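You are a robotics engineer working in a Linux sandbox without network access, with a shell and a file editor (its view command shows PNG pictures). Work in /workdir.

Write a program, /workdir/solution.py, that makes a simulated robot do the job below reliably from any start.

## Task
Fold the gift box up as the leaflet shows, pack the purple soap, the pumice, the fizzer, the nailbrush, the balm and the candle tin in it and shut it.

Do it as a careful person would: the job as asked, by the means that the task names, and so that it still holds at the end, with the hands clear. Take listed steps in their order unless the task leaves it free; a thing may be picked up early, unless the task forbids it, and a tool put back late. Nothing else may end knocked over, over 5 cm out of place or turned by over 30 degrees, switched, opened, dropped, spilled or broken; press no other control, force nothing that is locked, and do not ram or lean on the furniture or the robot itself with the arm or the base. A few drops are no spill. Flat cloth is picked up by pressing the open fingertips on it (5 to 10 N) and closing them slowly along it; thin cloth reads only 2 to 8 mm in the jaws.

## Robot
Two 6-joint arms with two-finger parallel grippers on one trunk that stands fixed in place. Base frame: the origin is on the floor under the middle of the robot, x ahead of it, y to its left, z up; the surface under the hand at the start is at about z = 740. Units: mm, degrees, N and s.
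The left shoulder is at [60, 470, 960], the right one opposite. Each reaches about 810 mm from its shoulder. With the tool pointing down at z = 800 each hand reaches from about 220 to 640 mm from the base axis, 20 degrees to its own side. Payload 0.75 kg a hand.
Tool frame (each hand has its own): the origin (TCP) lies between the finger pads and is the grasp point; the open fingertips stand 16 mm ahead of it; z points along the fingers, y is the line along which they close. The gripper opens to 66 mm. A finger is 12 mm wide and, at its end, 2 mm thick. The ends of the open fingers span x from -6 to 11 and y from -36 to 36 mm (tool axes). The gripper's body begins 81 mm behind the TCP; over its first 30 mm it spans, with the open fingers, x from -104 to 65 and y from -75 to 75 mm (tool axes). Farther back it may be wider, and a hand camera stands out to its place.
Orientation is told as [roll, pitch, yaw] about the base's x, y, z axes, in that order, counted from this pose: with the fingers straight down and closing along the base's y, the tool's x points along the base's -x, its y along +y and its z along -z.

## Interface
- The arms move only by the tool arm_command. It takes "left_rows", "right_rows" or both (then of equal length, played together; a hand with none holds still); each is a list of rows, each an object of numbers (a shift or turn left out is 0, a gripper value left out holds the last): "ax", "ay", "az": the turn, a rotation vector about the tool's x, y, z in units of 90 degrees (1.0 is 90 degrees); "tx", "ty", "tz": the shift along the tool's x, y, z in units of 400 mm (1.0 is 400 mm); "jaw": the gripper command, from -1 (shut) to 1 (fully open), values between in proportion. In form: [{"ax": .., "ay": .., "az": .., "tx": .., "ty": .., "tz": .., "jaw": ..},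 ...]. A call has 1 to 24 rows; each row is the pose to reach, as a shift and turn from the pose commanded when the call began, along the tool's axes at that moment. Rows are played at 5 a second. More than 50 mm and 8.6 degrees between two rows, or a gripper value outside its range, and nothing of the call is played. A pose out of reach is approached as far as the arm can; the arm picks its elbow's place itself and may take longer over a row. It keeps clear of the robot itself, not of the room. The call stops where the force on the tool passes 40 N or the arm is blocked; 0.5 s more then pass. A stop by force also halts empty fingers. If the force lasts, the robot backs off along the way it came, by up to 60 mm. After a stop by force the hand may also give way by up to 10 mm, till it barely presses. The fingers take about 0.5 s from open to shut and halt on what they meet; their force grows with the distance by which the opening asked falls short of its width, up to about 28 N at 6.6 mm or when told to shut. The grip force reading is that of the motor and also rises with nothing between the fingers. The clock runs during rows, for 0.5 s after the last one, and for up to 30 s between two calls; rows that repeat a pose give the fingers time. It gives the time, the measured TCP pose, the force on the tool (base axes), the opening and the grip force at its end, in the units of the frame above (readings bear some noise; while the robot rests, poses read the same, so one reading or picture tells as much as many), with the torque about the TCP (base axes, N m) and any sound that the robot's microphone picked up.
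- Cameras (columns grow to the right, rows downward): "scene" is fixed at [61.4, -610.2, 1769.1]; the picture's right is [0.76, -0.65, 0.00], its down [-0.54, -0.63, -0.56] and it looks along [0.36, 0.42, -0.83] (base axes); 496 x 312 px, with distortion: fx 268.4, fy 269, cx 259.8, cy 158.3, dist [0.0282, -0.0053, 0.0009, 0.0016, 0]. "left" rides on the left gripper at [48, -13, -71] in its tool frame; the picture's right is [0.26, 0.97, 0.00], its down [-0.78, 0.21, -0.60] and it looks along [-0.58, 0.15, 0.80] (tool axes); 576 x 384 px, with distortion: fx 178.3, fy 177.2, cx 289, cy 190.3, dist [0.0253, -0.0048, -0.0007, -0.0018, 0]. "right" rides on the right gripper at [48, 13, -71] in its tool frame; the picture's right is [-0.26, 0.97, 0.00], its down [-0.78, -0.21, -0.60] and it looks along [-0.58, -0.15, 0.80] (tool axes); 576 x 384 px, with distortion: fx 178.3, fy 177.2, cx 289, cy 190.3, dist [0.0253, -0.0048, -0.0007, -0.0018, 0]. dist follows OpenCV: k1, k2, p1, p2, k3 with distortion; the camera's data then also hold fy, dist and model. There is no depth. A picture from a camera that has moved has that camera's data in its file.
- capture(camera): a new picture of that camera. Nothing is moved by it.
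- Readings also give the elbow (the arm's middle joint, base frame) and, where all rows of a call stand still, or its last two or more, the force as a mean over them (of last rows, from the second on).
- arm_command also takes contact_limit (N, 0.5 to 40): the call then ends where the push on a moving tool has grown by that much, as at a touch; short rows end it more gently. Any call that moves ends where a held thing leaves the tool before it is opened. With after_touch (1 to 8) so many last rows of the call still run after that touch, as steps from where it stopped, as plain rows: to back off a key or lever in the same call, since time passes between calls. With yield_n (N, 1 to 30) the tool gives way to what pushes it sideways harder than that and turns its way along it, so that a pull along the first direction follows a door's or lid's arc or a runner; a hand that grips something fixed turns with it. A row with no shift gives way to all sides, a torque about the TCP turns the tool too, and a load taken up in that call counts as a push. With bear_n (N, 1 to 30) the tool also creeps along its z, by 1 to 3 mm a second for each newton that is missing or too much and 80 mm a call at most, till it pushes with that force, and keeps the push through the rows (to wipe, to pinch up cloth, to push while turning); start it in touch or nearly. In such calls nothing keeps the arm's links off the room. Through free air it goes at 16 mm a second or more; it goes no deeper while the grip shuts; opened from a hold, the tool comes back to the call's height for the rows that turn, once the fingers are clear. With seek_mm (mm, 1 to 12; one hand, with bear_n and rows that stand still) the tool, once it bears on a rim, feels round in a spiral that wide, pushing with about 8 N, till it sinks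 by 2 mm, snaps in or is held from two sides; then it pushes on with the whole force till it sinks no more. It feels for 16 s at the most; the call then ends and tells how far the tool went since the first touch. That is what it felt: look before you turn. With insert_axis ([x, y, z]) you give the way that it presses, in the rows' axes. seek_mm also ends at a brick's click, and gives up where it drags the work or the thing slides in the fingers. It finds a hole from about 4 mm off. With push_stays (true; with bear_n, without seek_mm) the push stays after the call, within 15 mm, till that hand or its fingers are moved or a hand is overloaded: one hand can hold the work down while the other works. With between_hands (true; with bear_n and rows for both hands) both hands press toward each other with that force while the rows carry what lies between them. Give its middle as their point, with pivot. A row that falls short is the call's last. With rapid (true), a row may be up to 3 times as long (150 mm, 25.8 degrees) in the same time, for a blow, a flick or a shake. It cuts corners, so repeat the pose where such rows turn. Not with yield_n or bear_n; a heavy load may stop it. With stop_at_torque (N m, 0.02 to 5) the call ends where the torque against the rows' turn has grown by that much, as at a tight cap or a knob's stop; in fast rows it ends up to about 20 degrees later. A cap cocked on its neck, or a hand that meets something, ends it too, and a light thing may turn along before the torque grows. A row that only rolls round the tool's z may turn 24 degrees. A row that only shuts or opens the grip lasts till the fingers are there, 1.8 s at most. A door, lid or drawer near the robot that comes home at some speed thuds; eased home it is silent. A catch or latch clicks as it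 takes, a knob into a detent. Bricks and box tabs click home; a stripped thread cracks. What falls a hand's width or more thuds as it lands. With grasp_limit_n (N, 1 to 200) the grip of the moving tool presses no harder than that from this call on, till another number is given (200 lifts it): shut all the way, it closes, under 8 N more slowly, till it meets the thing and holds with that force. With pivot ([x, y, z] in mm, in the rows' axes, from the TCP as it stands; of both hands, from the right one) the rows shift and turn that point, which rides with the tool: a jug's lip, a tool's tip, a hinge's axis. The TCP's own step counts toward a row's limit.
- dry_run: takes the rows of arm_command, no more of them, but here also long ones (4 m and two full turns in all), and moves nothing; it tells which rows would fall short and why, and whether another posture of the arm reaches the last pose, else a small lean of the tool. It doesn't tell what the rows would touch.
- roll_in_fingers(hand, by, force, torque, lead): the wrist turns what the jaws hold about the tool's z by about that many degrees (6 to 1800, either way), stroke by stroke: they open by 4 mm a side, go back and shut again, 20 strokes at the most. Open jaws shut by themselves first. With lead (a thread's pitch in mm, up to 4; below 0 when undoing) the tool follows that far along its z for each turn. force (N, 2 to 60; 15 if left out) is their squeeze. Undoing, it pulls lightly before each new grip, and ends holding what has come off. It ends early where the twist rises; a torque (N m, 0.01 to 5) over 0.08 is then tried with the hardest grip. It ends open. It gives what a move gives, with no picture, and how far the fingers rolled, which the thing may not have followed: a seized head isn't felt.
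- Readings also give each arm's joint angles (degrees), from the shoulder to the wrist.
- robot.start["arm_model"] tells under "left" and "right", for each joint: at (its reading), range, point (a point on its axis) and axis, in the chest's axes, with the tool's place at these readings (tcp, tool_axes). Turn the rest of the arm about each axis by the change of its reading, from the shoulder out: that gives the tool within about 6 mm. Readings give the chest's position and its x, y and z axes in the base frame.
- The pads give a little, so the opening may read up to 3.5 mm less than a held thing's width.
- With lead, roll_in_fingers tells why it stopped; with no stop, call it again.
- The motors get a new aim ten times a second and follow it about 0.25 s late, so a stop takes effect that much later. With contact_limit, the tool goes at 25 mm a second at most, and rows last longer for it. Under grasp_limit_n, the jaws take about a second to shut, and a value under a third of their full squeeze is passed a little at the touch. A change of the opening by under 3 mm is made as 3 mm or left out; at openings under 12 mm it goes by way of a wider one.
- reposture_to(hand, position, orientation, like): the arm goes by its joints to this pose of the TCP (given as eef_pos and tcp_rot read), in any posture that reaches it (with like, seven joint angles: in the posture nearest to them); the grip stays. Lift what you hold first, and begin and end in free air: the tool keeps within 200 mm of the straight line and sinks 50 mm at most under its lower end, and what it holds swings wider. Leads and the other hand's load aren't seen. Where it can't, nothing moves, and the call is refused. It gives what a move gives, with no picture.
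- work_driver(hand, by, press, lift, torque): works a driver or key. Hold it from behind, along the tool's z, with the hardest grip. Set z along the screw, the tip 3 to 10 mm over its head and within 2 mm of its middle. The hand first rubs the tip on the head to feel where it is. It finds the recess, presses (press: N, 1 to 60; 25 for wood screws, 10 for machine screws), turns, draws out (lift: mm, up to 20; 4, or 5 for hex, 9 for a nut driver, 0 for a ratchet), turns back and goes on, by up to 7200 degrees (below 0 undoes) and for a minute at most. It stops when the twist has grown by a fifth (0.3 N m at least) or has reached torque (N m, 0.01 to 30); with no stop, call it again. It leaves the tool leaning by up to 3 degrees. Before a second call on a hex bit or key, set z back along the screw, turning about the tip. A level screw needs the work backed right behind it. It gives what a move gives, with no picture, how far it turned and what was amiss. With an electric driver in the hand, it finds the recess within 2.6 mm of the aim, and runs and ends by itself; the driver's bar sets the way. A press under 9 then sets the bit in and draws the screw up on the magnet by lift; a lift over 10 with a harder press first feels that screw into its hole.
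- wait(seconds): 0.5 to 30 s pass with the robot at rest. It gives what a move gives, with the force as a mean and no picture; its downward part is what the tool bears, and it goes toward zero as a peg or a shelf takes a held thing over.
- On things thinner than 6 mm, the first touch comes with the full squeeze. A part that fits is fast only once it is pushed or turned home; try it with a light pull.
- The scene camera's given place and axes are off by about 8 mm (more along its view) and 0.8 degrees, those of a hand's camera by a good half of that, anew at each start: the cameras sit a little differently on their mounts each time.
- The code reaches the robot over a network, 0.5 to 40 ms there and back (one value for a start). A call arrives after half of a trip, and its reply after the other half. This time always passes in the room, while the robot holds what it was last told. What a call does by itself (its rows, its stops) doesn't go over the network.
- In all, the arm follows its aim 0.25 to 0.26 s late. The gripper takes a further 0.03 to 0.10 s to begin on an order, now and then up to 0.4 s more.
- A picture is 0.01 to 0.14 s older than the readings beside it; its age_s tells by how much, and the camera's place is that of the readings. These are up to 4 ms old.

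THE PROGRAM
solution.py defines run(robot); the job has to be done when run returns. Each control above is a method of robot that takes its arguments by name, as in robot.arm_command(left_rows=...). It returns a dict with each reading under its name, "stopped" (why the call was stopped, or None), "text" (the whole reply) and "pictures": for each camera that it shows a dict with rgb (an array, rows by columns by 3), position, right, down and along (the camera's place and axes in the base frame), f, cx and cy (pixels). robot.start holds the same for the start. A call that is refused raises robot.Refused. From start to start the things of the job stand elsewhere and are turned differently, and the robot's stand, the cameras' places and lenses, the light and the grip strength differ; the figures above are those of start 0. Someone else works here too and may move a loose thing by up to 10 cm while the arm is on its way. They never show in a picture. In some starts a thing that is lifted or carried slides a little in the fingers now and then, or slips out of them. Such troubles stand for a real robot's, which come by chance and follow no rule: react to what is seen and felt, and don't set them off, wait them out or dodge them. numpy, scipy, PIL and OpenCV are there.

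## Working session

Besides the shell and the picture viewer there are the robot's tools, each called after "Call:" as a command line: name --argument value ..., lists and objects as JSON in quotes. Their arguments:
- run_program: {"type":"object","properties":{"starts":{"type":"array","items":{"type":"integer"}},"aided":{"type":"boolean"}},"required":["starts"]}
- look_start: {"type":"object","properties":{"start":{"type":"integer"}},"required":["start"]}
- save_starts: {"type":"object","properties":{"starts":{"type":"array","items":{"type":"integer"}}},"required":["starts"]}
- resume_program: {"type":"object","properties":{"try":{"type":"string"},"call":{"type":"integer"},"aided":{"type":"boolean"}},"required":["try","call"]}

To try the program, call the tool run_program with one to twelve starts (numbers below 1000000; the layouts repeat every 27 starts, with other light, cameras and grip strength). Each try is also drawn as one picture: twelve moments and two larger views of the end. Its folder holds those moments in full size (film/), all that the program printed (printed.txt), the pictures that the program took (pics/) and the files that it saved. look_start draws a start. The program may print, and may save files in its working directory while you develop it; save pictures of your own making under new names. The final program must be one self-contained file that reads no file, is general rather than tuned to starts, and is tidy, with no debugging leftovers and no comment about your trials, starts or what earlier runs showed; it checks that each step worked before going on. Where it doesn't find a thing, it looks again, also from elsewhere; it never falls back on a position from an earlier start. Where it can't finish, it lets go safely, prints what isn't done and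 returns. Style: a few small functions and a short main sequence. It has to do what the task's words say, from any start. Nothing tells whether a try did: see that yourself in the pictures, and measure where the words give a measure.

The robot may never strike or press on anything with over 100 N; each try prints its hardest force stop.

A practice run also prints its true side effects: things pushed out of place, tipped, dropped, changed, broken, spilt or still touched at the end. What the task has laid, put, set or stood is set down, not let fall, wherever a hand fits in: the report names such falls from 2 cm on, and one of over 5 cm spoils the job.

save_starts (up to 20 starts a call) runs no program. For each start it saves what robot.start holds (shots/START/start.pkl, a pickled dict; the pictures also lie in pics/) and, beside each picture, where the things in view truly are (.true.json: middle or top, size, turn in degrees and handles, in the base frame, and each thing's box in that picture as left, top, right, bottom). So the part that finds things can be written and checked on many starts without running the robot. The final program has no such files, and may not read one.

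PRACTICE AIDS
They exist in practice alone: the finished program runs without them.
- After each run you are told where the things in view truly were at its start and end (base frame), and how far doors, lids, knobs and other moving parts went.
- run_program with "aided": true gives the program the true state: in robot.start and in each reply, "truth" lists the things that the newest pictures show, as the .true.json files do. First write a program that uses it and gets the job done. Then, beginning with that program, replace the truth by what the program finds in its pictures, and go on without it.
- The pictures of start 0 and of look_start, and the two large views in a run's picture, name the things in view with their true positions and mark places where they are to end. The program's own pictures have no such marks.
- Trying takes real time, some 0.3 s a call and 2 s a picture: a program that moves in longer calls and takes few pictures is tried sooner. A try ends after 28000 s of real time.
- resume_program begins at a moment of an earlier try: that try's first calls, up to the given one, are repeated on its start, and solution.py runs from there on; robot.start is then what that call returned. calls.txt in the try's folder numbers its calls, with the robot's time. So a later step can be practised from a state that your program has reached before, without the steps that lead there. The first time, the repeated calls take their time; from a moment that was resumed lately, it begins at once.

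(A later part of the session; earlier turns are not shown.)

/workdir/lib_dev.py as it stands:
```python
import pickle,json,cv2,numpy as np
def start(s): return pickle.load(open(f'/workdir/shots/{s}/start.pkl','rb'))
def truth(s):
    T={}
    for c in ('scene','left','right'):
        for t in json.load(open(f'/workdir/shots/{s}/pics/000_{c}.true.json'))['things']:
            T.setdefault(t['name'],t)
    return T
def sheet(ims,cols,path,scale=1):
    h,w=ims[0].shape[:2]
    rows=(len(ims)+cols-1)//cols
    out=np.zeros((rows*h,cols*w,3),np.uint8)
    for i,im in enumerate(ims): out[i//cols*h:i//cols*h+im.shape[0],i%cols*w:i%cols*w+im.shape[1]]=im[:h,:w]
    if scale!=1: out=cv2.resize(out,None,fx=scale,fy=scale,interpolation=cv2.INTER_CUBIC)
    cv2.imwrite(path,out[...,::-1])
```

```bash
cd /workdir; ls; wc -l src/*.py dev.py; cat src/a_geometry.py src/b_arm.py
```

```text
__pycache__
cal1.py
cal2.py
dev.py
dev0.py
ex.py
fake.py
feas.py
flatfit.py
geo.py
id1.py
id2.py
kin.py
lay.py
lib_dev.py
mot.py
pics
post.py
post2.py
post3.py
runs
shape1.py
shape2.py
shots
solution.py
src
start0
stiff.py
stiff2.py
t1.py
t2.py
tr.py
v
vw.py
   76 src/a_geometry.py
  312 src/b_arm.py
   63 src/c_box.py
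  160 src/e_fold.py
   60 dev.py
  671 total
import itertools

import cv2
import numpy as np
from scipy.ndimage import map_coordinates
from scipy.optimize import least_squares
from scipy.spatial import cKDTree
from scipy.spatial.transform import Rotation

# ---------------------------------------------------------------- geometry

TABLE = 740.0
DOWN = np.diag([-1.0, 1.0, -1.0])
ZERO = np.zeros(3)


def rx(a):
    c, s = np.cos(np.radians(a)), np.sin(np.radians(a))
    return np.array([[1, 0, 0], [0, c, -s], [0, s, c]])


def ry(a):
    c, s = np.cos(np.radians(a)), np.sin(np.radians(a))
    return np.array([[c, 0, s], [0, 1, 0], [-s, 0, c]])


def rz(a):
    c, s = np.cos(np.radians(a)), np.sin(np.radians(a))
    return np.array([[c, -s, 0], [s, c, 0], [0, 0, 1]])


def pose(R=np.eye(3), p=ZERO):
    T = np.eye(4)
    T[:3, :3], T[:3, 3] = R, p
    return T


def on_table(x, y, yaw):
    return pose(rz(yaw), (x, y, TABLE))


def inv(T):
    return pose(T[:3, :3].T, -T[:3, :3].T @ T[:3, 3])


def tf(T, points):
    return np.asarray(points, float) @ T[:3, :3].T + T[:3, 3]


def twist(x):
    return pose(Rotation.from_rotvec(x[3:6], degrees=True).as_matrix(), x[:3])


def untwist(T):
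    return np.r_[T[:3, 3], Rotation.from_matrix(T[:3, :3]).as_rotvec(degrees=True)]


def between(A, B, f):
    return pose((A @ twist(untwist(inv(A) @ B) * f))[:3, :3], A[:3, 3] + (B[:3, 3] - A[:3, 3]) * f)


def raised(T, height):
    return pose(p=(0, 0, height)) @ T


def heading(v):
    return np.degrees(np.arctan2(v[1], v[0]))


def wrapped(angle, period=360):
    return (angle + period / 2) % period - period / 2


def unit(v):
    return v / (np.linalg.norm(v, axis=-1, keepdims=True) + 1e-9)


# ---------------------------------------------------------------- the arms

SIGN = {"left": -1, "right": 1}
OTHER = {"left": "right", "right": "left"}
UPPER_ARM, FOREARM, HAND = np.array([59.55, 0, 300]), 300.0, 199.75
LOW, HIGH = np.array([-173, -102, 22, -173, -103, -173]), np.array([173, 69, 176, 173, 124, 173])
STIFFNESS = np.array([1.1, 4.2, 4.3, 1.0, 3.5, 0.6])        # N m a degree
SAG = np.array([0, 0.14, 0.11, 0.3, 0.3, 0])                # degrees a N m of weight
PLAY = np.array([0.1, 0.05, 0.2, 0.18, 0.22, 0.12])         # degrees lost to friction
PLAY_LOADED = np.array([0, 0.09, 0.06, 0, 0, 0])            # more of it for each N m
PARKED = np.array([12, -14, 108])                           # shoulder and elbow, out of the way
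OPEN = 66.0


def shoulder(side):
    return np.array([60, -470.0 * SIGN[side], 960])


def chain(side, q):
    """The tool's pose, and a point on each joint's axis with that axis."""
    s, root = SIGN[side], shoulder(side)
    R1 = rz(s * q[0])
    elbow = root + R1 @ ry(q[1]) @ UPPER_ARM
    R3 = R1 @ ry(q[1] + q[2])
    wrist = elbow + R3[:, 2] * FOREARM
    R4 = R3 @ rz(s * q[3])
    R6 = R4 @ ry(q[4]) @ rz(s * q[5])
    axes = [[0, 0, s], R1[:, 1], R1[:, 1], s * R3[:, 2], R4[:, 1], s * R6[:, 2]]
    return pose(R6, wrist + R6[:, 2] * HAND), np.array([root, root, elbow, wrist, wrist, wrist]), np.array(axes)


def fk(side, q):
    return chain(side, q)[0]


def ik(side, T):
    """Joint angles with the elbow up; an arm that is too short comes out stretched."""
    s, w = SIGN[side], T[:3, 3] - T[:3, 2] * HAND - shoulder(side)
    upper, kink = np.linalg.norm(UPPER_ARM), heading(UPPER_ARM[[2, 0]])
    d = min(np.linalg.norm(w), upper + FOREARM - 1e-6)
    rise = np.degrees(np.arccos((upper ** 2 + d ** 2 - FOREARM ** 2) / (2 * upper * d)))
    q1 = heading([w[2], np.hypot(w[0], w[1])]) - rise - kink
    q2 = 180 + kink - np.degrees(np.arccos((upper ** 2 + FOREARM ** 2 - d ** 2) / (2 * upper * FOREARM)))
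    M = (rz(heading(w)) @ ry(q1 + q2)).T @ T[:3, :3]
    q4 = np.degrees(np.arccos(np.clip(M[2, 2], -1, 1)))
    return np.array([s * heading(w), q1, q2, s * heading(M[:2, 2]), q4, s * heading([-M[2, 0], M[2, 1]])])


def gravity(side, q):
    """The torque of the arm's own weight in each joint."""
    T, points, axes = chain(side, q)
    masses = [(2, 0.8, (points[1] + 2 * points[2]) / 3), (3, 0.75, (points[2] + points[3]) / 2),
              (6, 1.0, points[3] + 95 * T[:3, 2] - 15 * T[:3, 0])]
    torque = np.zeros(6)
    for n, mass, centre in masses:
        d = centre - points[:n]
        torque[:n] += mass * 9.81e-3 * (axes[:n, 1] * d[:, 0] - axes[:n, 0] * d[:, 1])
    return torque


def fingertip(finger=0, width=0.0):
    """The end of the +y or -y finger, or the point between the two, in the tool's frame."""
    return np.array([3.4, finger * (width / 2 + 0.5), 16])


def tool_at(point, R, tip=fingertip()):
    return pose(R, np.asarray(point, float) - R @ tip)


def solid(*corners):
    grids = [np.linspace(a, b, int((b - a) / 14) + 2) for a, b in zip(corners[::2], corners[1::2])]
    return np.array(list(itertools.product(*grids)))


GRIPPER_BODY = np.concatenate([solid(-22, 22, -75, 75, -94, -74), solid(-33, 33, -75, 75, -99, -94),
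                               solid(-113, -38, -23, 23, -128, -100), solid(22, 64, -25, 25, -92, -66),
                               solid(-32, 32, -30, 30, -225, -130)[::2]])
FINGER = np.concatenate([solid(-2, 8, 0, 2, 14, 16), solid(-14, 18, 3, 13, -12, -11), solid(-26, 27, 6, 25, -60, -38)])


def hand_points(width):
    finger = FINGER + [0, width / 2, 0]
    return np.concatenate([GRIPPER_BODY, finger, finger * [1, -1, 1]])


class Trouble(Exception):
    """A step could not be carried through."""


class Arm:
    """One soft arm: what it reads, what it was told, and how that differs from where it is."""

    def __init__(self, side):
        self.side = side
        self.offset = np.zeros(6)
        self.flex = np.array([0, 0, 0.3, -0.3, -0.2, 0])
        self.way = np.zeros(6)
        self.jaw = OPEN

    def rebase(self):
        """Take the measured pose as the commanded one, as the robot does at a stop."""
        self.told, self.aim, self.bias = self.measured, self.q, np.zeros(6)

    def true_pose(self, q):
        return fk(self.side, q + self.offset + self.flex * gravity(self.side, q))

    def now(self):
        return self.true_pose(self.q)

    def goal(self):
        return self.true_pose(self.aim)

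    def joints_for(self, T):
        q = ik(self.side, T)
        return q - self.offset - self.flex * gravity(self.side, q)

    def solve(self, T):
        q = self.joints_for(T)
        if (q < LOW).any() or (q > HIGH).any():
            raise Trouble("out of the %s arm's reach" % self.side)
        return q

    def compliance(self, q, tip):
        """How far each joint gives for a force that the tip exerts."""
        T, points, axes = chain(self.side, q)
        return np.cross(axes, (tf(T, tip) - points) / 1e3) / STIFFNESS[:, None]

    def line(self, stations, step=12, tip=fingertip()):
        """Rows (joint angles and their lead) along straight lines through poses or (pose, force) pairs."""
        A, lead, rows = self.goal(), self.bias, []
        for station in stations:
            B, force = station if isinstance(station, tuple) else (station, ZERO)
            new_lead = self.compliance(self.solve(B), tip) @ force
            d = untwist(inv(A) @ B)
            n = int(max(np.linalg.norm(d[:3]) / step, np.linalg.norm(d[3:]) / 4, abs(new_lead - lead).max() / 1.2)) + 1
            rows += [np.r_[self.solve(between(A, B, k / n)), lead + (new_lead - lead) * k / n] for k in range(1, n + 1)]
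            A, lead = B, new_lead
        return rows

    def swing(self, postures):
        """Rows that lead by the joints through these postures."""
        rows = []
        for a, b in zip([self.aim] + postures, postures):
            qs = np.linspace(a, b, 40)
            poses = [fk(self.side, q) for q in qs]
            steps = np.array([untwist(inv(A) @ B) for A, B in zip(poses, poses[1:])])
            pace = np.maximum(np.linalg.norm(steps[:, :3], axis=1) / 42, np.linalg.norm(steps[:, 3:], axis=1) / 7.4)
            time = np.r_[0, np.cumsum(pace + 1e-9)]
            for t in np.linspace(0, time[-1], int(time[-1] + 0.99) + 1)[1:]:
                rows.append(np.r_[a + (b - a) * np.interp(t, time, np.linspace(0, 1, 40)), np.zeros(6)])
        return rows

    def command(self):
        weight = gravity(self.side, self.aim)
        return fk(self.side, self.aim + self.bias - SAG * weight + self.way * (PLAY + PLAY_LOADED * abs(weight)))

    def commands(self, rows):
        """The poses to order so that the arm, sagging and sticking as it does, follows the rows."""
        poses = []
        for row in rows:
            change = np.where(abs(row[:6] - self.aim) > 0.01, row[:6] - self.aim, row[6:] - self.bias)
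            way = np.where(abs(change) > 0.01, np.sign(change), self.way)
            turned_round, self.way = (way != self.way)[1:3].any(), way
            if turned_round:
                poses.append(self.command())
            self.aim, self.bias = row[:6], row[6:]
            poses.append(self.command())
        return poses or [self.told]


class Rig:
    """The two arms and the cameras; with `mirrored` the whole room is seen with left and right swapped."""

    def __init__(self, robot, mirrored=False):
        self.robot = robot
        self.mirror = np.diag([1.0, -1.0 if mirrored else 1.0, 1.0, 1.0])
        self.name = dict(OTHER if mirrored else zip(SIGN, SIGN), scene="scene")
        self.arms = {side: Arm(side) for side in SIGN}
        self.read(robot.start)
        for arm in self.arms.values():
            arm.rebase()

    def read(self, reply):
        for side, arm in self.arms.items():
            name = self.name[side]
            R = Rotation.from_euler("xyz", reply[name + "_tcp_rot"], degrees=True).as_matrix() @ DOWN
            arm.measured = self.mirror @ pose(R, reply[name + "_eef_pos"]) @ self.mirror
            q = np.delete(reply[name + "_joint angles"], 2)
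            arm.q = q + np.clip(ik(side, arm.measured) - q, -0.2, 0.2)
            arm.width, arm.squeeze = reply[name + "_width"], reply[name + "_finger_force"]
        self.reply = reply

    def anchor(self):
        """Rows count from the commanded pose, which no reading tells: so name it outright, in free air."""
        for side, arm in self.arms.items():
            arm.told = arm.command()
            T = self.mirror @ arm.told @ self.mirror
            turn = Rotation.from_matrix(T[:3, :3] @ DOWN).as_euler("xyz", degrees=True)
            self.read(self.robot.reposture_to(hand=self.name[side], position=T[:3, 3].tolist(), orientation=turn.tolist(),
                                              like=np.insert(arm.aim, 2, 0).tolist()))

    def move(self, jaw=None, limit=None, **paths):
        """Play the rows of one arm or of both together."""
        orders = {side: self.arms[side].commands(rows) for side, rows in paths.items()}
        for side, width in (jaw or {}).items():
            self.arms[side].jaw = width
        count = max(map(len, orders.values()))
        for first in range(0, count, 24):
            call = {"grasp_limit_n": limit} if limit else {}
            for side, poses in orders.items():
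                arm = self.arms[side]
                part = [poses[min(k, len(poses) - 1)] for k in range(first, min(first + 24, count))]
                steps = [untwist(self.mirror @ inv(arm.told) @ T @ self.mirror) / np.repeat([400, 90], 3) for T in part]
                call[self.name[side] + "_rows"] = [
                    dict(zip(("tx", "ty", "tz", "ax", "ay", "az"), step.tolist()), jaw=arm.jaw / 33 - 1) for step in steps]
                arm.told = part[-1]
            self.read(self.robot.arm_command(**call))
            if self.reply["stopped"] or "short" in self.reply["text"]:
                for side in paths:
                    self.arms[side].rebase()
                raise Trouble(self.reply["stopped"] or "a move fell short")

    def follow(self, side, stations, step=12, tip=fingertip(), jaw=None, limit=None):
        self.move(jaw=None if jaw is None else {side: jaw}, limit=limit,
                  **{side: self.arms[side].line(stations, step, tip)})

    def wait(self, seconds):
        self.read(self.robot.wait(seconds=seconds))

    def rise(self, *sides, height=120, jaw=None):
        """Lift the fingertips straight up to that height over the table."""
        paths = {}
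        for side in sides or SIGN:
            arm = self.arms[side]
            T = arm.goal()
            lift = TABLE + height - tf(T, fingertip())[2]
            lifts = [h for h in np.linspace(0, lift, 6) if (arm.joints_for(raised(T, h)) > LOW + 1).all()
                     and (arm.joints_for(raised(T, h)) < HIGH - 1).all()]
            if lift > 5 and lifts:
                paths[side] = arm.line([raised(T, min(10, max(lifts))), raised(T, max(lifts))], 30)
        if paths:
            self.move(jaw=jaw, **paths)

    def travel(self, jaw=None, **goals):
        """Bring hands to poses in free air by way of their own sides; a hand with no goal is parked."""
        self.rise()
        postures = {side: self.arms[side].solve(T) for side, T in goals.items()}
        out, back = {}, {}
        for side, arm in self.arms.items():
            wrist = postures.get(side, arm.aim)[3:]
            out[side] = arm.swing([np.r_[PARKED, arm.aim[3:]], np.r_[PARKED, wrist]])
        if any(out.values()):
            self.move(jaw=jaw, **out)
            jaw = None
        if postures:
            self.move(jaw=jaw, **{side: self.arms[side].swing([q]) for side, q in postures.items()})


# ---------------------------------------------------------------- choosing postures


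def natural_turns(side, point, tilts=(0, 10, 20, 28)):
    """Ways to point the fingers at a spot from above, each with what it costs."""
    az = heading(np.asarray(point) - shoulder(side))
    return [(rz(az + swing) @ ry(-tilt) @ DOWN @ rz(roll), 0.2 * tilt) for tilt in tilts
            for swing in ((-30, 0, 30, 60 * SIGN[side]) if tilt else (0,)) for roll in range(-165, 180, 30)]


def straddling(az, lean=0, tilt=0, flip=1):
    """Fingers down and closing along that heading; the hand leans that way, and the `flip` finger is behind."""
    return rz(az + 90) @ rx(lean) @ ry(-tilt) @ DOWN @ rz(0 if flip > 0 else 180)


def slack(arm, T, floor):
    """About how many mm are left to the joints' ends, the robot's own body and things on the table."""
    q, body = arm.joints_for(T), tf(T, GRIPPER_BODY)
    stretch = np.linalg.norm(T[:3, 3] - T[:3, 2] * HAND - shoulder(arm.side))
    return min(603 - stretch, 3 * (HIGH - q).min(), 3 * (q - LOW)[[3, 5]].min(), 2 * (q[4] - 10),
               np.maximum(body[:, 0] - 178, body[:, 2] - 835).min(), body[:, 2].min() - TABLE - floor)


def choose(rig, **options):
    """For each hand, of its options (poses, cost, jaw width, floor, result), the result with most room."""
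    ranked = {}
    for side, choices in options.items():
        rated = [(min(30, *(slack(rig.arms[side], T, floor) for T in poses)), cost, poses, width, result)
                 for poses, cost, width, floor, result in choices]
        rated = sorted((r for r in rated if r[0] > 0), key=lambda r: r[1] - r[0])[:60]
        if not rated:
            raise Trouble("no posture for the %s hand" % side)
        ranked[side] = [(room, cost, np.concatenate([tf(T, hand_points(width)) for T in poses]), result)
                        for room, cost, poses, width, result in rated]
    if len(ranked) == 1:
        return ranked[side][0][3]
    first, second = ranked
    best = (-np.inf,)
    for start in ranked[first][:12:3]:
        picks = {first: start}
        for side in (second, first, second):
            room, cost, points, _ = picks[OTHER[side]]
            tree = cKDTree(points)
            gaps = [tree.query(r[2], distance_upper_bound=42)[0].min() - 12 for r in ranked[side]]
            scores = [min(gap, room, r[0]) + 0.3 * (min(gap, 30) + room + r[0]) - cost - r[1]
                      for gap, r in zip(gaps, ranked[side])]
            picks[side] = ranked[side][int(np.argmax(scores))]
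        best = max(best, (max(scores), gaps[int(np.argmax(scores))], picks), key=lambda b: b[0])
    if best[1] < 0:
        raise Trouble("the hands would meet")
    note("gap %.0f room %.0f %.0f" % (best[1], best[2][first][0], best[2][second][0]))
    return best[2][first][3], best[2][second][3]
```

```bash
cd /workdir; cat src/c_box.py src/e_fold.py dev.py; cat solution.py
```

```text
# ---------------------------------------------------------------- the box

# Box frame: x across the blank, y toward the lid, z up; the origin is under the middle of the floor.
# A panel has a parent, the middle of its crease, the heading away from that crease, and its outline when flat.
CARD = 3.0


def both_halves(half):
    return half + [(-x, y) for x, y in half[::-1]]


PANELS = {
    "floor": (None, (0, 0), 0, both_halves([(86.5, -91.5), (86.5, 91.5)])),
    "front": ("floor", (0, -91.5), -90, both_halves([(89, -142.5), (86.5, -91.5)])),
    "rim": ("front", (0, -142.5), -90, both_halves([(84.6, -149.4), (84.6, -142.5)])),
    "inner": ("rim", (0, -149.4), -90, both_halves(
        [(31, -199.3), (32, -202.3), (65, -202.3), (66, -199.3), (83, -199.3), (84.6, -149.4)])),
    "back": ("floor", (0, 91.5), 90, both_halves([(86.5, 91.5), (88, 142.5)])),
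    "lid": ("back", (0, 142.5), 90, both_halves([(82, 142.5), (82, 315.6)])),
    "flap": ("lid", (0, 315.6), 90, both_halves([(77, 315.6), (66, 358)])),
}
for mark, s in (("+", 1), ("-", -1)):
    WING = [(82, 148.5), (100, 155.5), (110, 167), (118, 180), (124.5, 195), (124.5, 293), (82, 310)]
    EAR = [(90, 88.3), (135.7, 88.3), (135.7, 128), (127, 146.3), (90, 146.3)]
    PANELS["side" + mark] = ("floor", (86.5 * s, 0), 90 - 90 * s,
                             [(x * s, y) for x, y in [(86.5, -88.3), (137.7, -88.3), (137.7, 88.3), (86.5, 88.3)]])
    PANELS["wing" + mark] = ("lid", (82 * s, 245), 90 - 90 * s, [(x * s, y) for x, y in WING])
    PANELS["back ear" + mark] = ("side" + mark, (113 * s, 88.3), 90, [(x * s, y) for x, y in EAR])
    PANELS["front ear" + mark] = ("side" + mark, (113 * s, -88.3), -90, [(x * s, -y) for x, y in EAR])


def flat_crease(name):
    """A frame on the crease of the flat blank, with x away from the crease."""
    return pose(rz(PANELS[name][2]), (*PANELS[name][1], CARD / 2))


def panel_width(name):
    return tf(inv(flat_crease(name)), [(x, y, 0) for x, y in PANELS[name][3]])[:, 0].max()


class Box:
    """Where the box lies and how far each crease is bent."""

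    def __init__(self, place):
        self.place = place
        self.angle = dict.fromkeys(PANELS, 0.0)

    def panel(self, name):
        """Carries a point of the flat blank to where it is now."""
        if name == "floor":
            return self.place
        return self.crease(name) @ pose(ry(-self.angle[name])) @ inv(flat_crease(name))

    def crease(self, name):
        return self.panel(PANELS[name][0]) @ flat_crease(name)

    def point(self, x, y, z):
        return tf(self.place, (x, y, z))

    def yaw(self):
        return heading(self.place[:3, 0])


# ---------------------------------------------------------------- folding

HOLDING = np.array([0, 0, -18.0])


def on_arc(crease, along, radius, angle, behind=CARD / 2):
    """A point just behind a panel that stands at this angle."""
    return tf(crease @ pose(ry(-angle)), (radius, along, -behind))


def arc_push(crease, angle, across, inward=0):
    return crease[:3, :3] @ ry(-angle) @ [-inward, 0, across]


def along_crease(box, name, spot):
    """How far along its crease a spot of the flat blank lies."""
    return tf(inv(flat_crease(name)), (*spot, 0))[1]


def slide(rig, box, target):
    """Move the flat blank between two fingertips set into opposite nooks of its outline."""
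    places = [between(box.place, target, f) for f in np.linspace(0, 1, 7)]
    way = 1 if box.point(126, 168, 0)[0] < 570 else -1
    nooks = {"left": np.array([98 * way, 149, 0]), "right": np.array([-86 * way, -148, 0])}
    entry = {"left": (126 * way, 168, 0), "right": (-106 * way, -168, 0)}
    turns = dict(zip(nooks, choose(rig, **{side: [
        ([tool_at(tf(P, spot), R) for P in places[::3]], cost, 0, 30, R)
        for R, cost in natural_turns(side, tf(places[3], spot), (0, 10, 20))] for side, spot in nooks.items()})))
    starts = {side: tool_at(box.point(*entry[side]), turns[side]) for side in nooks}
    press = np.array([0, 0, -5.0])
    rig.travel(jaw={"left": 0, "right": 0}, **{side: raised(T, 120) for side, T in starts.items()})
    rig.move(**{side: rig.arms[side].line([raised(T, 15), T, (T, press)], 20) for side, T in starts.items()})

    def stations(side, drag):
        points = [tf(P, nooks[side]) for P in places]
        squeezes = [2 * unit(tf(P, nooks[OTHER[side]] - nooks[side]) - P[:3, 3]) for P in places]
        pulls = drag * unit(np.gradient(points, axis=0))
        return [(tool_at(p, turns[side]), press + squeeze + pull) for p, squeeze, pull in zip(points, squeezes, pulls)]

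    rig.move(**{side: rig.arms[side].line(stations(side, 0)[:1], 8) for side in nooks})
    for side in nooks: tell(rig, "caged", side, fingertip(), box.place)
    paths = {side: rig.arms[side].line(stations(side, 1.5), 14) for side in nooks}
    count = max(map(len, paths.values()))
    rig.move(**{side: evenly(rows, count) for side, rows in paths.items()})
    rig.move(**{side: rig.arms[side].line(stations(side, 0)[-1:]) for side in nooks})
    for side in nooks: tell(rig, "moved", side, fingertip(), target)
    rig.move(**{side: rig.arms[side].line([tool_at(tf(target, np.add(entry[side], nooks[side]) / 2 + [0, 0, 3]), turns[side])]) for side in nooks})


def evenly(rows, count):
    """The same path in that many rows."""
    at = np.linspace(0, len(rows) - 1, count)
    return list(np.array([np.interp(at, np.arange(len(rows)), column) for column in np.transpose(rows)]).T)


def lever(rig, box, side, name, spot):
    """Prise a flat panel off the table: pinch it between its crease and its edge, and lean over."""
    width = panel_width(name) - (3 if name == "inner" else 0)
    opening, along = min(OPEN, width + 18), along_crease(box, name, spot)

    def grip(lean, tilt, flip):
        crease = box.crease(name)
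        R = straddling(heading(-crease[:3, 0]), lean, tilt, flip)
        return tool_at(tf(crease, (2, along, 0)), R, fingertip(-flip, width - 3))

    tilt, flip = choose(rig, **{side: [([grip(lean, *way) for lean in (-3, 20, 43)], 0.5 * abs(way[0]), OPEN, 8, way)
                                       for way in itertools.product((-20, -10, 0, 10, 20), (1, -1))]})
    tip, press = fingertip(-flip, width - 3), np.array([0, 0, -14.0])
    rig.travel(jaw={side: opening}, **{side: raised(grip(-3, tilt, flip), 120)})
    rig.follow(side, [raised(grip(-3, tilt, flip), 45)], 30)
    look(rig, box, side)
    flat = grip(-3, tilt, flip)
    rig.follow(side, [raised(flat, 8), flat, (flat, press)], 10, tip)
    tell(rig, "down %s %s" % (tilt, flip), side, tip, box.crease(name))
    rig.follow(side, [(flat, press)], tip=tip, jaw=0, limit=18)
    tell(rig, "shut", side, tip, box.crease(name))
    rig.follow(side, [(grip(lean, tilt, flip), press) for lean in (10, 20, 30, 43)], 12, tip)
    rig.wait(1.5)
    tell(rig, "leant", side, tip, box.crease(name))
    rig.follow(side, [raised(grip(43, tilt, flip), 14), raised(grip(35, tilt, flip), 50)], 14, tip, jaw=OPEN)
    tell(rig, "let go")


def take_places(rig, box, side, options, spot, jaw, floor):
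    """One hand comes to press the blank down at the spot, the other over the start of its work."""
    holder = OTHER[side]
    holds = [([tool_at(box.point(*spot, CARD), R)], cost, 0, floor, R) for R, cost in natural_turns(holder, box.point(*spot, 0))]
    (start, way), R = choose(rig, **{side: options, holder: holds})
    hold = tool_at(box.point(*spot, 1), R)
    lift = TABLE + 120 - min(tf(T, fingertip())[2] for T in (start, hold))
    rig.travel(jaw={side: jaw, holder: 0}, **{side: raised(start, lift), holder: raised(hold, lift)})
    rig.move(**{side: rig.arms[side].line([raised(start, 45)], 25), holder: rig.arms[holder].line([raised(hold, 45)], 25)})
    rig.follow(holder, [raised(hold, 10), hold, (hold, HOLDING)], 14)
    look(rig, box, side)
    return way


def scoop(rig, box, side, name, spot, hold, route, floor=50):
    """Get a finger under a prised-up panel and carry it along the route: (point, force) in its crease's frame."""
    along = along_crease(box, name, spot)

    def stations(tilt, flip, skew):
        crease = box.crease(name)
        R = straddling(heading(-crease[:3, 0]) + skew, -18, tilt, flip)
        return [(tool_at(tf(crease, point + [0, along, 0]), R, fingertip(flip, OPEN)), crease[:3, :3] @ force)
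                for point, force in route]

    options = []
    for way in itertools.product((-20, -10, 0, 10, 20), (1, -1), (-12, 0, 12)):
        poses = [T for T, _ in stations(*way)]
        options.append(([poses[0], poses[len(poses) // 2], poses[-1]], 0.3 * abs(way[0]) + 0.4 * abs(way[2]), OPEN, 28, (poses[0], way)))
    way = take_places(rig, box, side, options, hold, OPEN, floor)
    path, tip = stations(*way), fingertip(way[1], OPEN)
    print(way)
    rig.follow(side, path[:2], 12, tip)
    for k in range(2, len(path), 3):
        rig.follow(side, path[k:k + 3], 8, tip)
        tell(rig, "arc", side, tip, box.crease(name))
    rig.wait(3)
    rig.follow(side, [(T, F * f) for (T, F), f in zip(path[:-5:-1], (0.8, 0.5, 0.2, 0))], 10, tip)
    rig.follow(OTHER[side], [rig.arms[OTHER[side]].goal()])
    rig.rise()
    look(rig, box, side)
    tell(rig, "done")


def turn_over(width, radius, end, torque=0.2):
    """The route of a fingertip that starts outside a panel and folds it that far."""
    I = np.eye(4)
    route = [(np.array([width + 11, 0, 3.0]), ZERO), (np.array([radius + 3, 0, 3.0]), arc_push(I, 10, 1, 2))]
    for angle in np.linspace(15, end, 12):
        route.append((on_arc(I, 0, radius, angle), arc_push(I, angle, torque / radius * 1e3, 2 * (angle < 70))))
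    return route


def fold_ears(rig, box, side, name, hold, end=148):
    tip = fingertip() - [0, 0, 15]

    def stations(R):
        crease = box.crease(name)
        top = 22 * np.sign(crease[2, 1])
        angles = np.linspace(box.angle[name] - 25, end, 12)
        return [(tool_at(on_arc(crease, top, 36, a, 12), R, tip), arc_push(crease, a, 1.5 * (a > box.angle[name]))) for a in angles]

    options = []
    for R, cost in natural_turns(side, box.crease(name)[:3, 3]):
        poses = [T for T, _ in stations(R)]
        options.append(([poses[0], poses[4], poses[8], poses[-1]], cost, 0, 60, (poses[0], R)))
    path = stations(take_places(rig, box, side, options, hold, 0, 60))
    for k in range(0, 12, 4):
        rig.follow(side, path[k:k + 4], 10, tip)
        tell(rig, "ear", side, tip, box.crease(name))
    rig.wait(3)
    rig.follow(side, [T for T, _ in path[:-6:-1]], 12, tip)
    rig.follow(OTHER[side], [rig.arms[OTHER[side]].goal()])
    rig.rise()
    look(rig, box, side)
    tell(rig, "done")

"""dev harness: loads src/*.py into one namespace, logs, gives truth"""
import glob,pickle,sys,time,copy,traceback
import numpy as np
np.set_printoptions(precision=1,suppress=True,linewidth=190)
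def note(*a): print('    .',*a)
for f in sorted(glob.glob('/workdir/src/*.py')): exec(compile(open(f).read(),f,'exec'))
NAMES={'front wall':'front','wall top':'rim','inner wall':'inner','back wall':'back','lid':'lid','lid flap':'flap'}
for a,m in (('left','-'),('right','+')):
    NAMES.update({a+' side':'side'+m,a+' lid wing':'wing'+m,a+' back ear':'back ear'+m,a+' front ear':'front ear'+m})
class Spy:
    """wraps robot: counts calls, keeps truth, states and pictures"""
    def __init__(s,robot):
        s._r=robot;s.start=robot.start;s.Refused=getattr(robot,'Refused',Exception);s.n=0;s.states={};s.log=[];s.things={};s.ang={};s.fresh=set();s.keep={};s.trace=[];s.clock=0;s.take(robot.start)
    def take(s,r):
        if 'clock' in r: s.clock=r['clock']
        if r.get('truth'):
            s.fresh=set()
            for t in r['truth']:
                n=t['name'].replace('gift box ','');s.things[n]=t
                if n in NAMES: s.ang[NAMES[n]]=t['now'];s.fresh.add(NAMES[n])
        for l in r.get('text','').split('\n'):
            if 'sound' in l.lower() or 'heard' in l.lower() or 'click' in l.lower(): print('    !',s.n,l)
    def __getattr__(s,name):
        def call(**kw):
            s.states[s.n]=s.dump()
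            r=getattr(s._r,name)(**kw);s.n+=1;s.take(r)
            if 'clock' in r: s.trace.append((s.n,name,[k[:-5] for k in kw if k.endswith('_rows')],s.states[s.n-1],{k:v for k,v in r.items() if k not in('pictures','truth')},dict(s.ang),s.things.get('gift box')))
            if name=='capture':
                rig=s.keep['rig'];c=kw['camera']
                s.log.append(dict(cam=c,pic=r['pictures'][c],call=s.n,tag='',read={k:v for k,v in rig.reply.items() if k not in('pictures','truth')},truth=r.get('truth'),ang=dict(s.ang),fresh=set(s.fresh),things=dict(s.things),state=s.states[s.n-1]))
            return r
        return call
    def dump(s): return pickle.dumps({k:({a:dict(x.__dict__) for a,x in v.arms.items()} if k=='rig' else getattr(v,'__dict__',v)) for k,v in s.keep.items()})
    def mark(s,tag):
        s.states[tag]=(s.n,s.dump(),dict(s.ang))
        print('== MARK',tag,'call',s.n,'t=%.0f'%s.clock)
    def resume(s,run,tag):
        st=pickle.load(open('/workdir/runs/%s/states.pkl'%run,'rb'));s.n,b,ang=st[tag];s.ang={**ang,**s.ang};d=pickle.loads(b)
        s.states={k:v for k,v in st.items() if isinstance(k,str) and v[0]<=s.n}
        for a,x in d.pop('rig').items(): s.keep['rig'].arms[a].__dict__.update(x)
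        for k,v in d.items():
            if hasattr(s.keep.get(k),'__dict__'): s.keep[k].__dict__.update(v)
            else: s.keep[k]=v
    def save(s):
        pickle.dump({k:v for k,v in s.states.items() if isinstance(k,str)},open('states.pkl','wb'));pickle.dump(s.log,open('log.pkl','wb'));pickle.dump(s.trace,open('trace.pkl','wb'))
def calib0(rig):
    L,R=rig.arms['left'],rig.arms['right']
    L.offset=np.array([.2,.2,-.6,-.6,-.1,-2]);L.flex=np.array([0,0,.2,-.3,-.2,0]);R.offset=np.array([-1.5,-.1,-.9,4.2,-.4,-1.8]);R.flex=np.array([0,0,.5,-.3,.1,0])
def true_box(rig,box):
    s=rig.robot
    if 'gift box' in s.things: b=s.things['gift box'];box.place=on_table(*b['centre'][:2],b['yaw'])
    box.angle.update(s.ang)
def load(arm,tip): return np.linalg.lstsq(arm.compliance(arm.q,tip),arm.aim+arm.bias-arm.q,rcond=None)[0]
def tell(rig,tag,side=None,tip=None,frame=None):
    s=rig.robot;b=s.things.get('gift box',{})
    o='%d %s %s %s%s '%(s.n,tag,b.get('centre',[0,0])[:2],b.get('yaw'),' tilt%s'%b['tilt'] if b.get('tilt') else '')+' '.join('%s=%.0f'%(k.replace('front ear','fe').replace('back ear','be').replace('side','s'),v) for k,v in s.ang.items() if abs(v)>.6 and k in s.fresh)
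    if side:
        a=rig.arms[side];F=frame if frame is not None else np.eye(4)
        o+=' | p%s e%s L%s F%.0f w%.1f'%(tf(inv(F)@a.now(),tip).round(0),F[:3,:3].T@(tf(a.now(),tip)-tf(a.goal(),tip)),F[:3,:3].T@load(a,tip),np.linalg.norm(rig.reply[rig.name[side]+'_ft_force']),a.width)
    print(o)
exec(open('/workdir/dev.py').read())
def run(robot):
    s=Spy(robot);rig=Rig(s);box=Box(np.eye(4));s.keep.update(rig=rig,box=box);calib0(rig);true_box(rig,box)
    try:
        rig.travel();rig.anchor();side='right';name='inner';flip=1;tilt=0;width=50;tip=fingertip(-flip,width-3);a=rig.arms[side]
        def grip(lean):
            crease=box.crease(name);R=straddling(heading(-crease[:3,0]),lean,tilt,flip)
            return tool_at(tf(crease,(2,0,0)),R,tip)
        rig.travel(jaw={side:62},right=raised(grip(0),120))
        for lean,F in ((-1.5,5),(-1.5,10),(0.5,10),(2.5,10),(-3.5,10),(-5.5,10),(-3.5,15)):
            true_box(rig,box);T=grip(lean);press=np.array([0,0,-F]);C=box.crease(name)
            rig.follow(side,[raised(T,15),raised(T,6),T,(T,press)],12,tip,jaw=62);z=tf(a.now(),fingertip())[2]-740
            rig.follow(side,[(T,press)],tip=tip,jaw=0,limit=18);w=a.width
            tell(rig,'lean %s F %s z%.1f'%(lean,F,z),side,tip,C)
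            if w>30:
                try:
                    rig.follow(side,[T,raised(T,12)],6,tip);s.capture(camera=side);print('      lifted w',a.width,s.things['gift box inner wall'[9:]]['centre'])
                    rig.follow(side,[raised(T,1)],6,tip)
                except Trouble as e: print('      lost');rig.follow(side,[raised(a.now(),20)],jaw=62);rig.anchor()
            rig.follow(side,[raised(T,3),raised(T,15)],6,tip,jaw=62)
    except Exception: traceback.print_exc(file=sys.stdout)
    s.save()
```

View /workdir/start0/pics/000_scene.png

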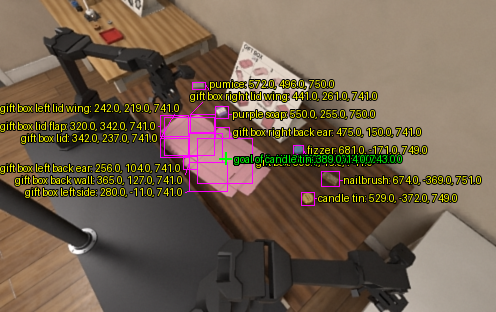

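```bash
cd /workdir; ls runs; ls runs/004_start0/pics | head -50; cat vw.py fake.py tr.py; ls v
```

```text
003_start9
004_start0
005_start0
005_start23
006_start0
006_start5
007_start0
008_start0
009_start0
010_start0
011_start0
012_start0
013_start0
014_start0
015_start0
016_start0
017_start0
018_start0
019_start0
020_start0
021_start0
022_start0
023_start0
024_start0
025_start0
026_start0
027_start0
028_start0
028_start5
029_start0
030_start0
031_start0
000_left.json
000_left.png
000_right.json
000_right.png
000_scene.json
000_scene.png
002_left.json
002_left.png
004_left.json
004_left.png
007_left.json
007_left.png
009_left.json
009_left.png
013_right.json
013_right.png
015_right.json
015_right.png
016_scene.json
016_scene.png
import sys,glob
from lib_dev import *
run=sorted(glob.glob('runs/*'))[-1] if sys.argv[1]=='-' else glob.glob('runs/%s*'%sys.argv[1])[0]
L=pickle.load(open(run+'/log.pkl','rb'));ix=eval(sys.argv[2]) if len(sys.argv)>2 and sys.argv[2]!='-' else range(len(L));ims=[]
for i in ix:
    e=L[i];im=e['pic']['rgb'];im=cv2.rotate(im,cv2.ROTATE_180) if e['cam']!='scene' else cv2.resize(im,(576,384))
    im=(255*(im/255.)**.8).astype(np.uint8);cv2.putText(im,'%d %s c%d %s'%(i%len(L),e['cam'],e['call'],e['tag']),(5,378),0,.6,(255,255,0),1);ims.append(im)
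sheet(ims,int(sys.argv[3]) if len(sys.argv)>3 else 3,'v/a.png',float(sys.argv[4]) if len(sys.argv)>4 else 0.85)
"""offline run of solution.py on a robot that goes where it is told"""
import os,sys;os.makedirs('/tmp/fk',exist_ok=True);os.chdir('/tmp/fk');sys.path.insert(0,'/workdir')
from lib_dev import start,truth
src=open('/workdir/solution.py').read();exec(src)
class Fake:
    class Refused(Exception): pass
    def __init__(s,n):
        s.start=dict(start(n));s.start['truth']=list(truth(n).values());s.T={k:pose(Rotation.from_euler('xyz',s.start[k+'_tcp_rot'],degrees=True).as_matrix()@DOWN,s.start[k+'_eef_pos']) for k in SIGN};s.w={k:66 for k in SIGN};s.t=0;s.n=0
    def rep(s):
        r=dict(clock=s.t,stopped=None,text='',pictures=s.start['pictures'])
        for k,T in s.T.items(): r.update({k+'_eef_pos':T[:3,3],k+'_tcp_rot':Rotation.from_matrix(T[:3,:3]@DOWN).as_euler('xyz',degrees=True),k+'_joint angles':np.insert(ik(k,T),2,0),k+'_width':s.w[k],k+'_finger_force':0,k+'_ft_force':ZERO})
        return r
    def arm_command(s,**kw):
        s.n+=1;T0=dict(s.T);n=max(len(kw.get(k+'_rows',[])) for k in SIGN);s.t+=n*.2+.5
        for i in range(n):
            for k in SIGN:
                if k+'_rows' not in kw: continue
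                r=kw[k+'_rows'][i];T=T0[k]@twist(np.array([r[a] for a in('tx','ty','tz','ax','ay','az')])*np.repeat([400,90],3));d=untwist(inv(s.T[k])@T)
                if np.linalg.norm(d[:3])>50 or np.linalg.norm(d[3:])>8.6: print('LONG ROW',s.n,i,k,d)
                s.T[k]=T;s.w[k]=(r['jaw']+1)*33
                P=tf(T,hand_points(s.w[k]))
                if np.maximum(P[:,0]-178,P[:,2]-835).min()<0: print('ROBOT',s.n,i,k)
                if np.minimum(P[:,0]-670,250-abs(P[:,1])).max()>0: print('LEAFLET',s.n,i,k)
            g=cKDTree(tf(s.T['left'],hand_points(s.w['left']))).query(tf(s.T['right'],hand_points(s.w['right'])))[0].min()
            if g<18: print('GAP',s.n,i,round(g))
        return s.rep()
    def reposture_to(s,hand,position,orientation,like): s.n+=1;s.t+=1;s.T[hand]=pose(Rotation.from_euler('xyz',orientation,degrees=True).as_matrix()@DOWN,position);return s.rep()
    def wait(s,seconds): s.t+=seconds;s.n+=1;return s.rep()
    def capture(s,camera): s.n+=1;return s.rep()
_slide=slide
def slide(rig,box,target):
    _slide(rig,box,target);b=rig.robot.things['gift box'];b['centre']=list(target[:3,3]);b['yaw']=heading(target[:3,0])
def tell(*a,**k): pass
t0=time.time();f=Fake(int(sys.argv[1]) if len(sys.argv)>1 else 0);run(f);print('robot time',f.t,'cpu',time.time()-t0)
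exec(open('/workdir/dev.py').read())
run=sorted(glob.glob('runs/*'))[-1] if sys.argv[1]=='-' else glob.glob('runs/%s*'%sys.argv[1])[0]
lo,hi=map(int,sys.argv[2:4])
class R: pass
for n,name,sides,st,r,ang,b in pickle.load(open(run+'/trace.pkl','rb')):
    if not lo<=n<=hi: continue
    d=pickle.loads(st);x=R();x.start=r;mir=d.get('mirrored',False);g=Rig(x,mir);B=on_table(*b['centre'][:2],b['yaw']) if b else np.eye(4)
    for k in (sides or SIGN):
        k=g.name[k];a=g.arms[k];q,w=a.q,a.width;a.__dict__.update(d['rig'][k]);a.q=q;t=fingertip()
        print(n,'%.0fs'%r['clock'],k[0],'p',tf(inv(B)@a.now(),t),'e',B[:3,:3].T@(tf(a.now(),t)-tf(a.goal(),t)),'L',B[:3,:3].T@load(a,t),'F',np.round(r[g.name[k]+'_ft_force']),'w',w,'dq',a.aim+a.bias-a.q,r['stopped'] or '')
a.png
b.png
c.png
mean.png
```

```bash
cd /workdir; python3 - <<'E'
import cv2,numpy as np
ims=[cv2.rotate(cv2.imread('runs/004_start0/pics/%s.png'%n),cv2.ROTATE_180) for n in ['002_left','004_left','007_left','009_left','013_right','015_right']]
cv2.imwrite('v/a.png',np.vstack([np.hstack(ims[:3]),np.hstack(ims[3:])]))
E
```

```text
(no output)
```

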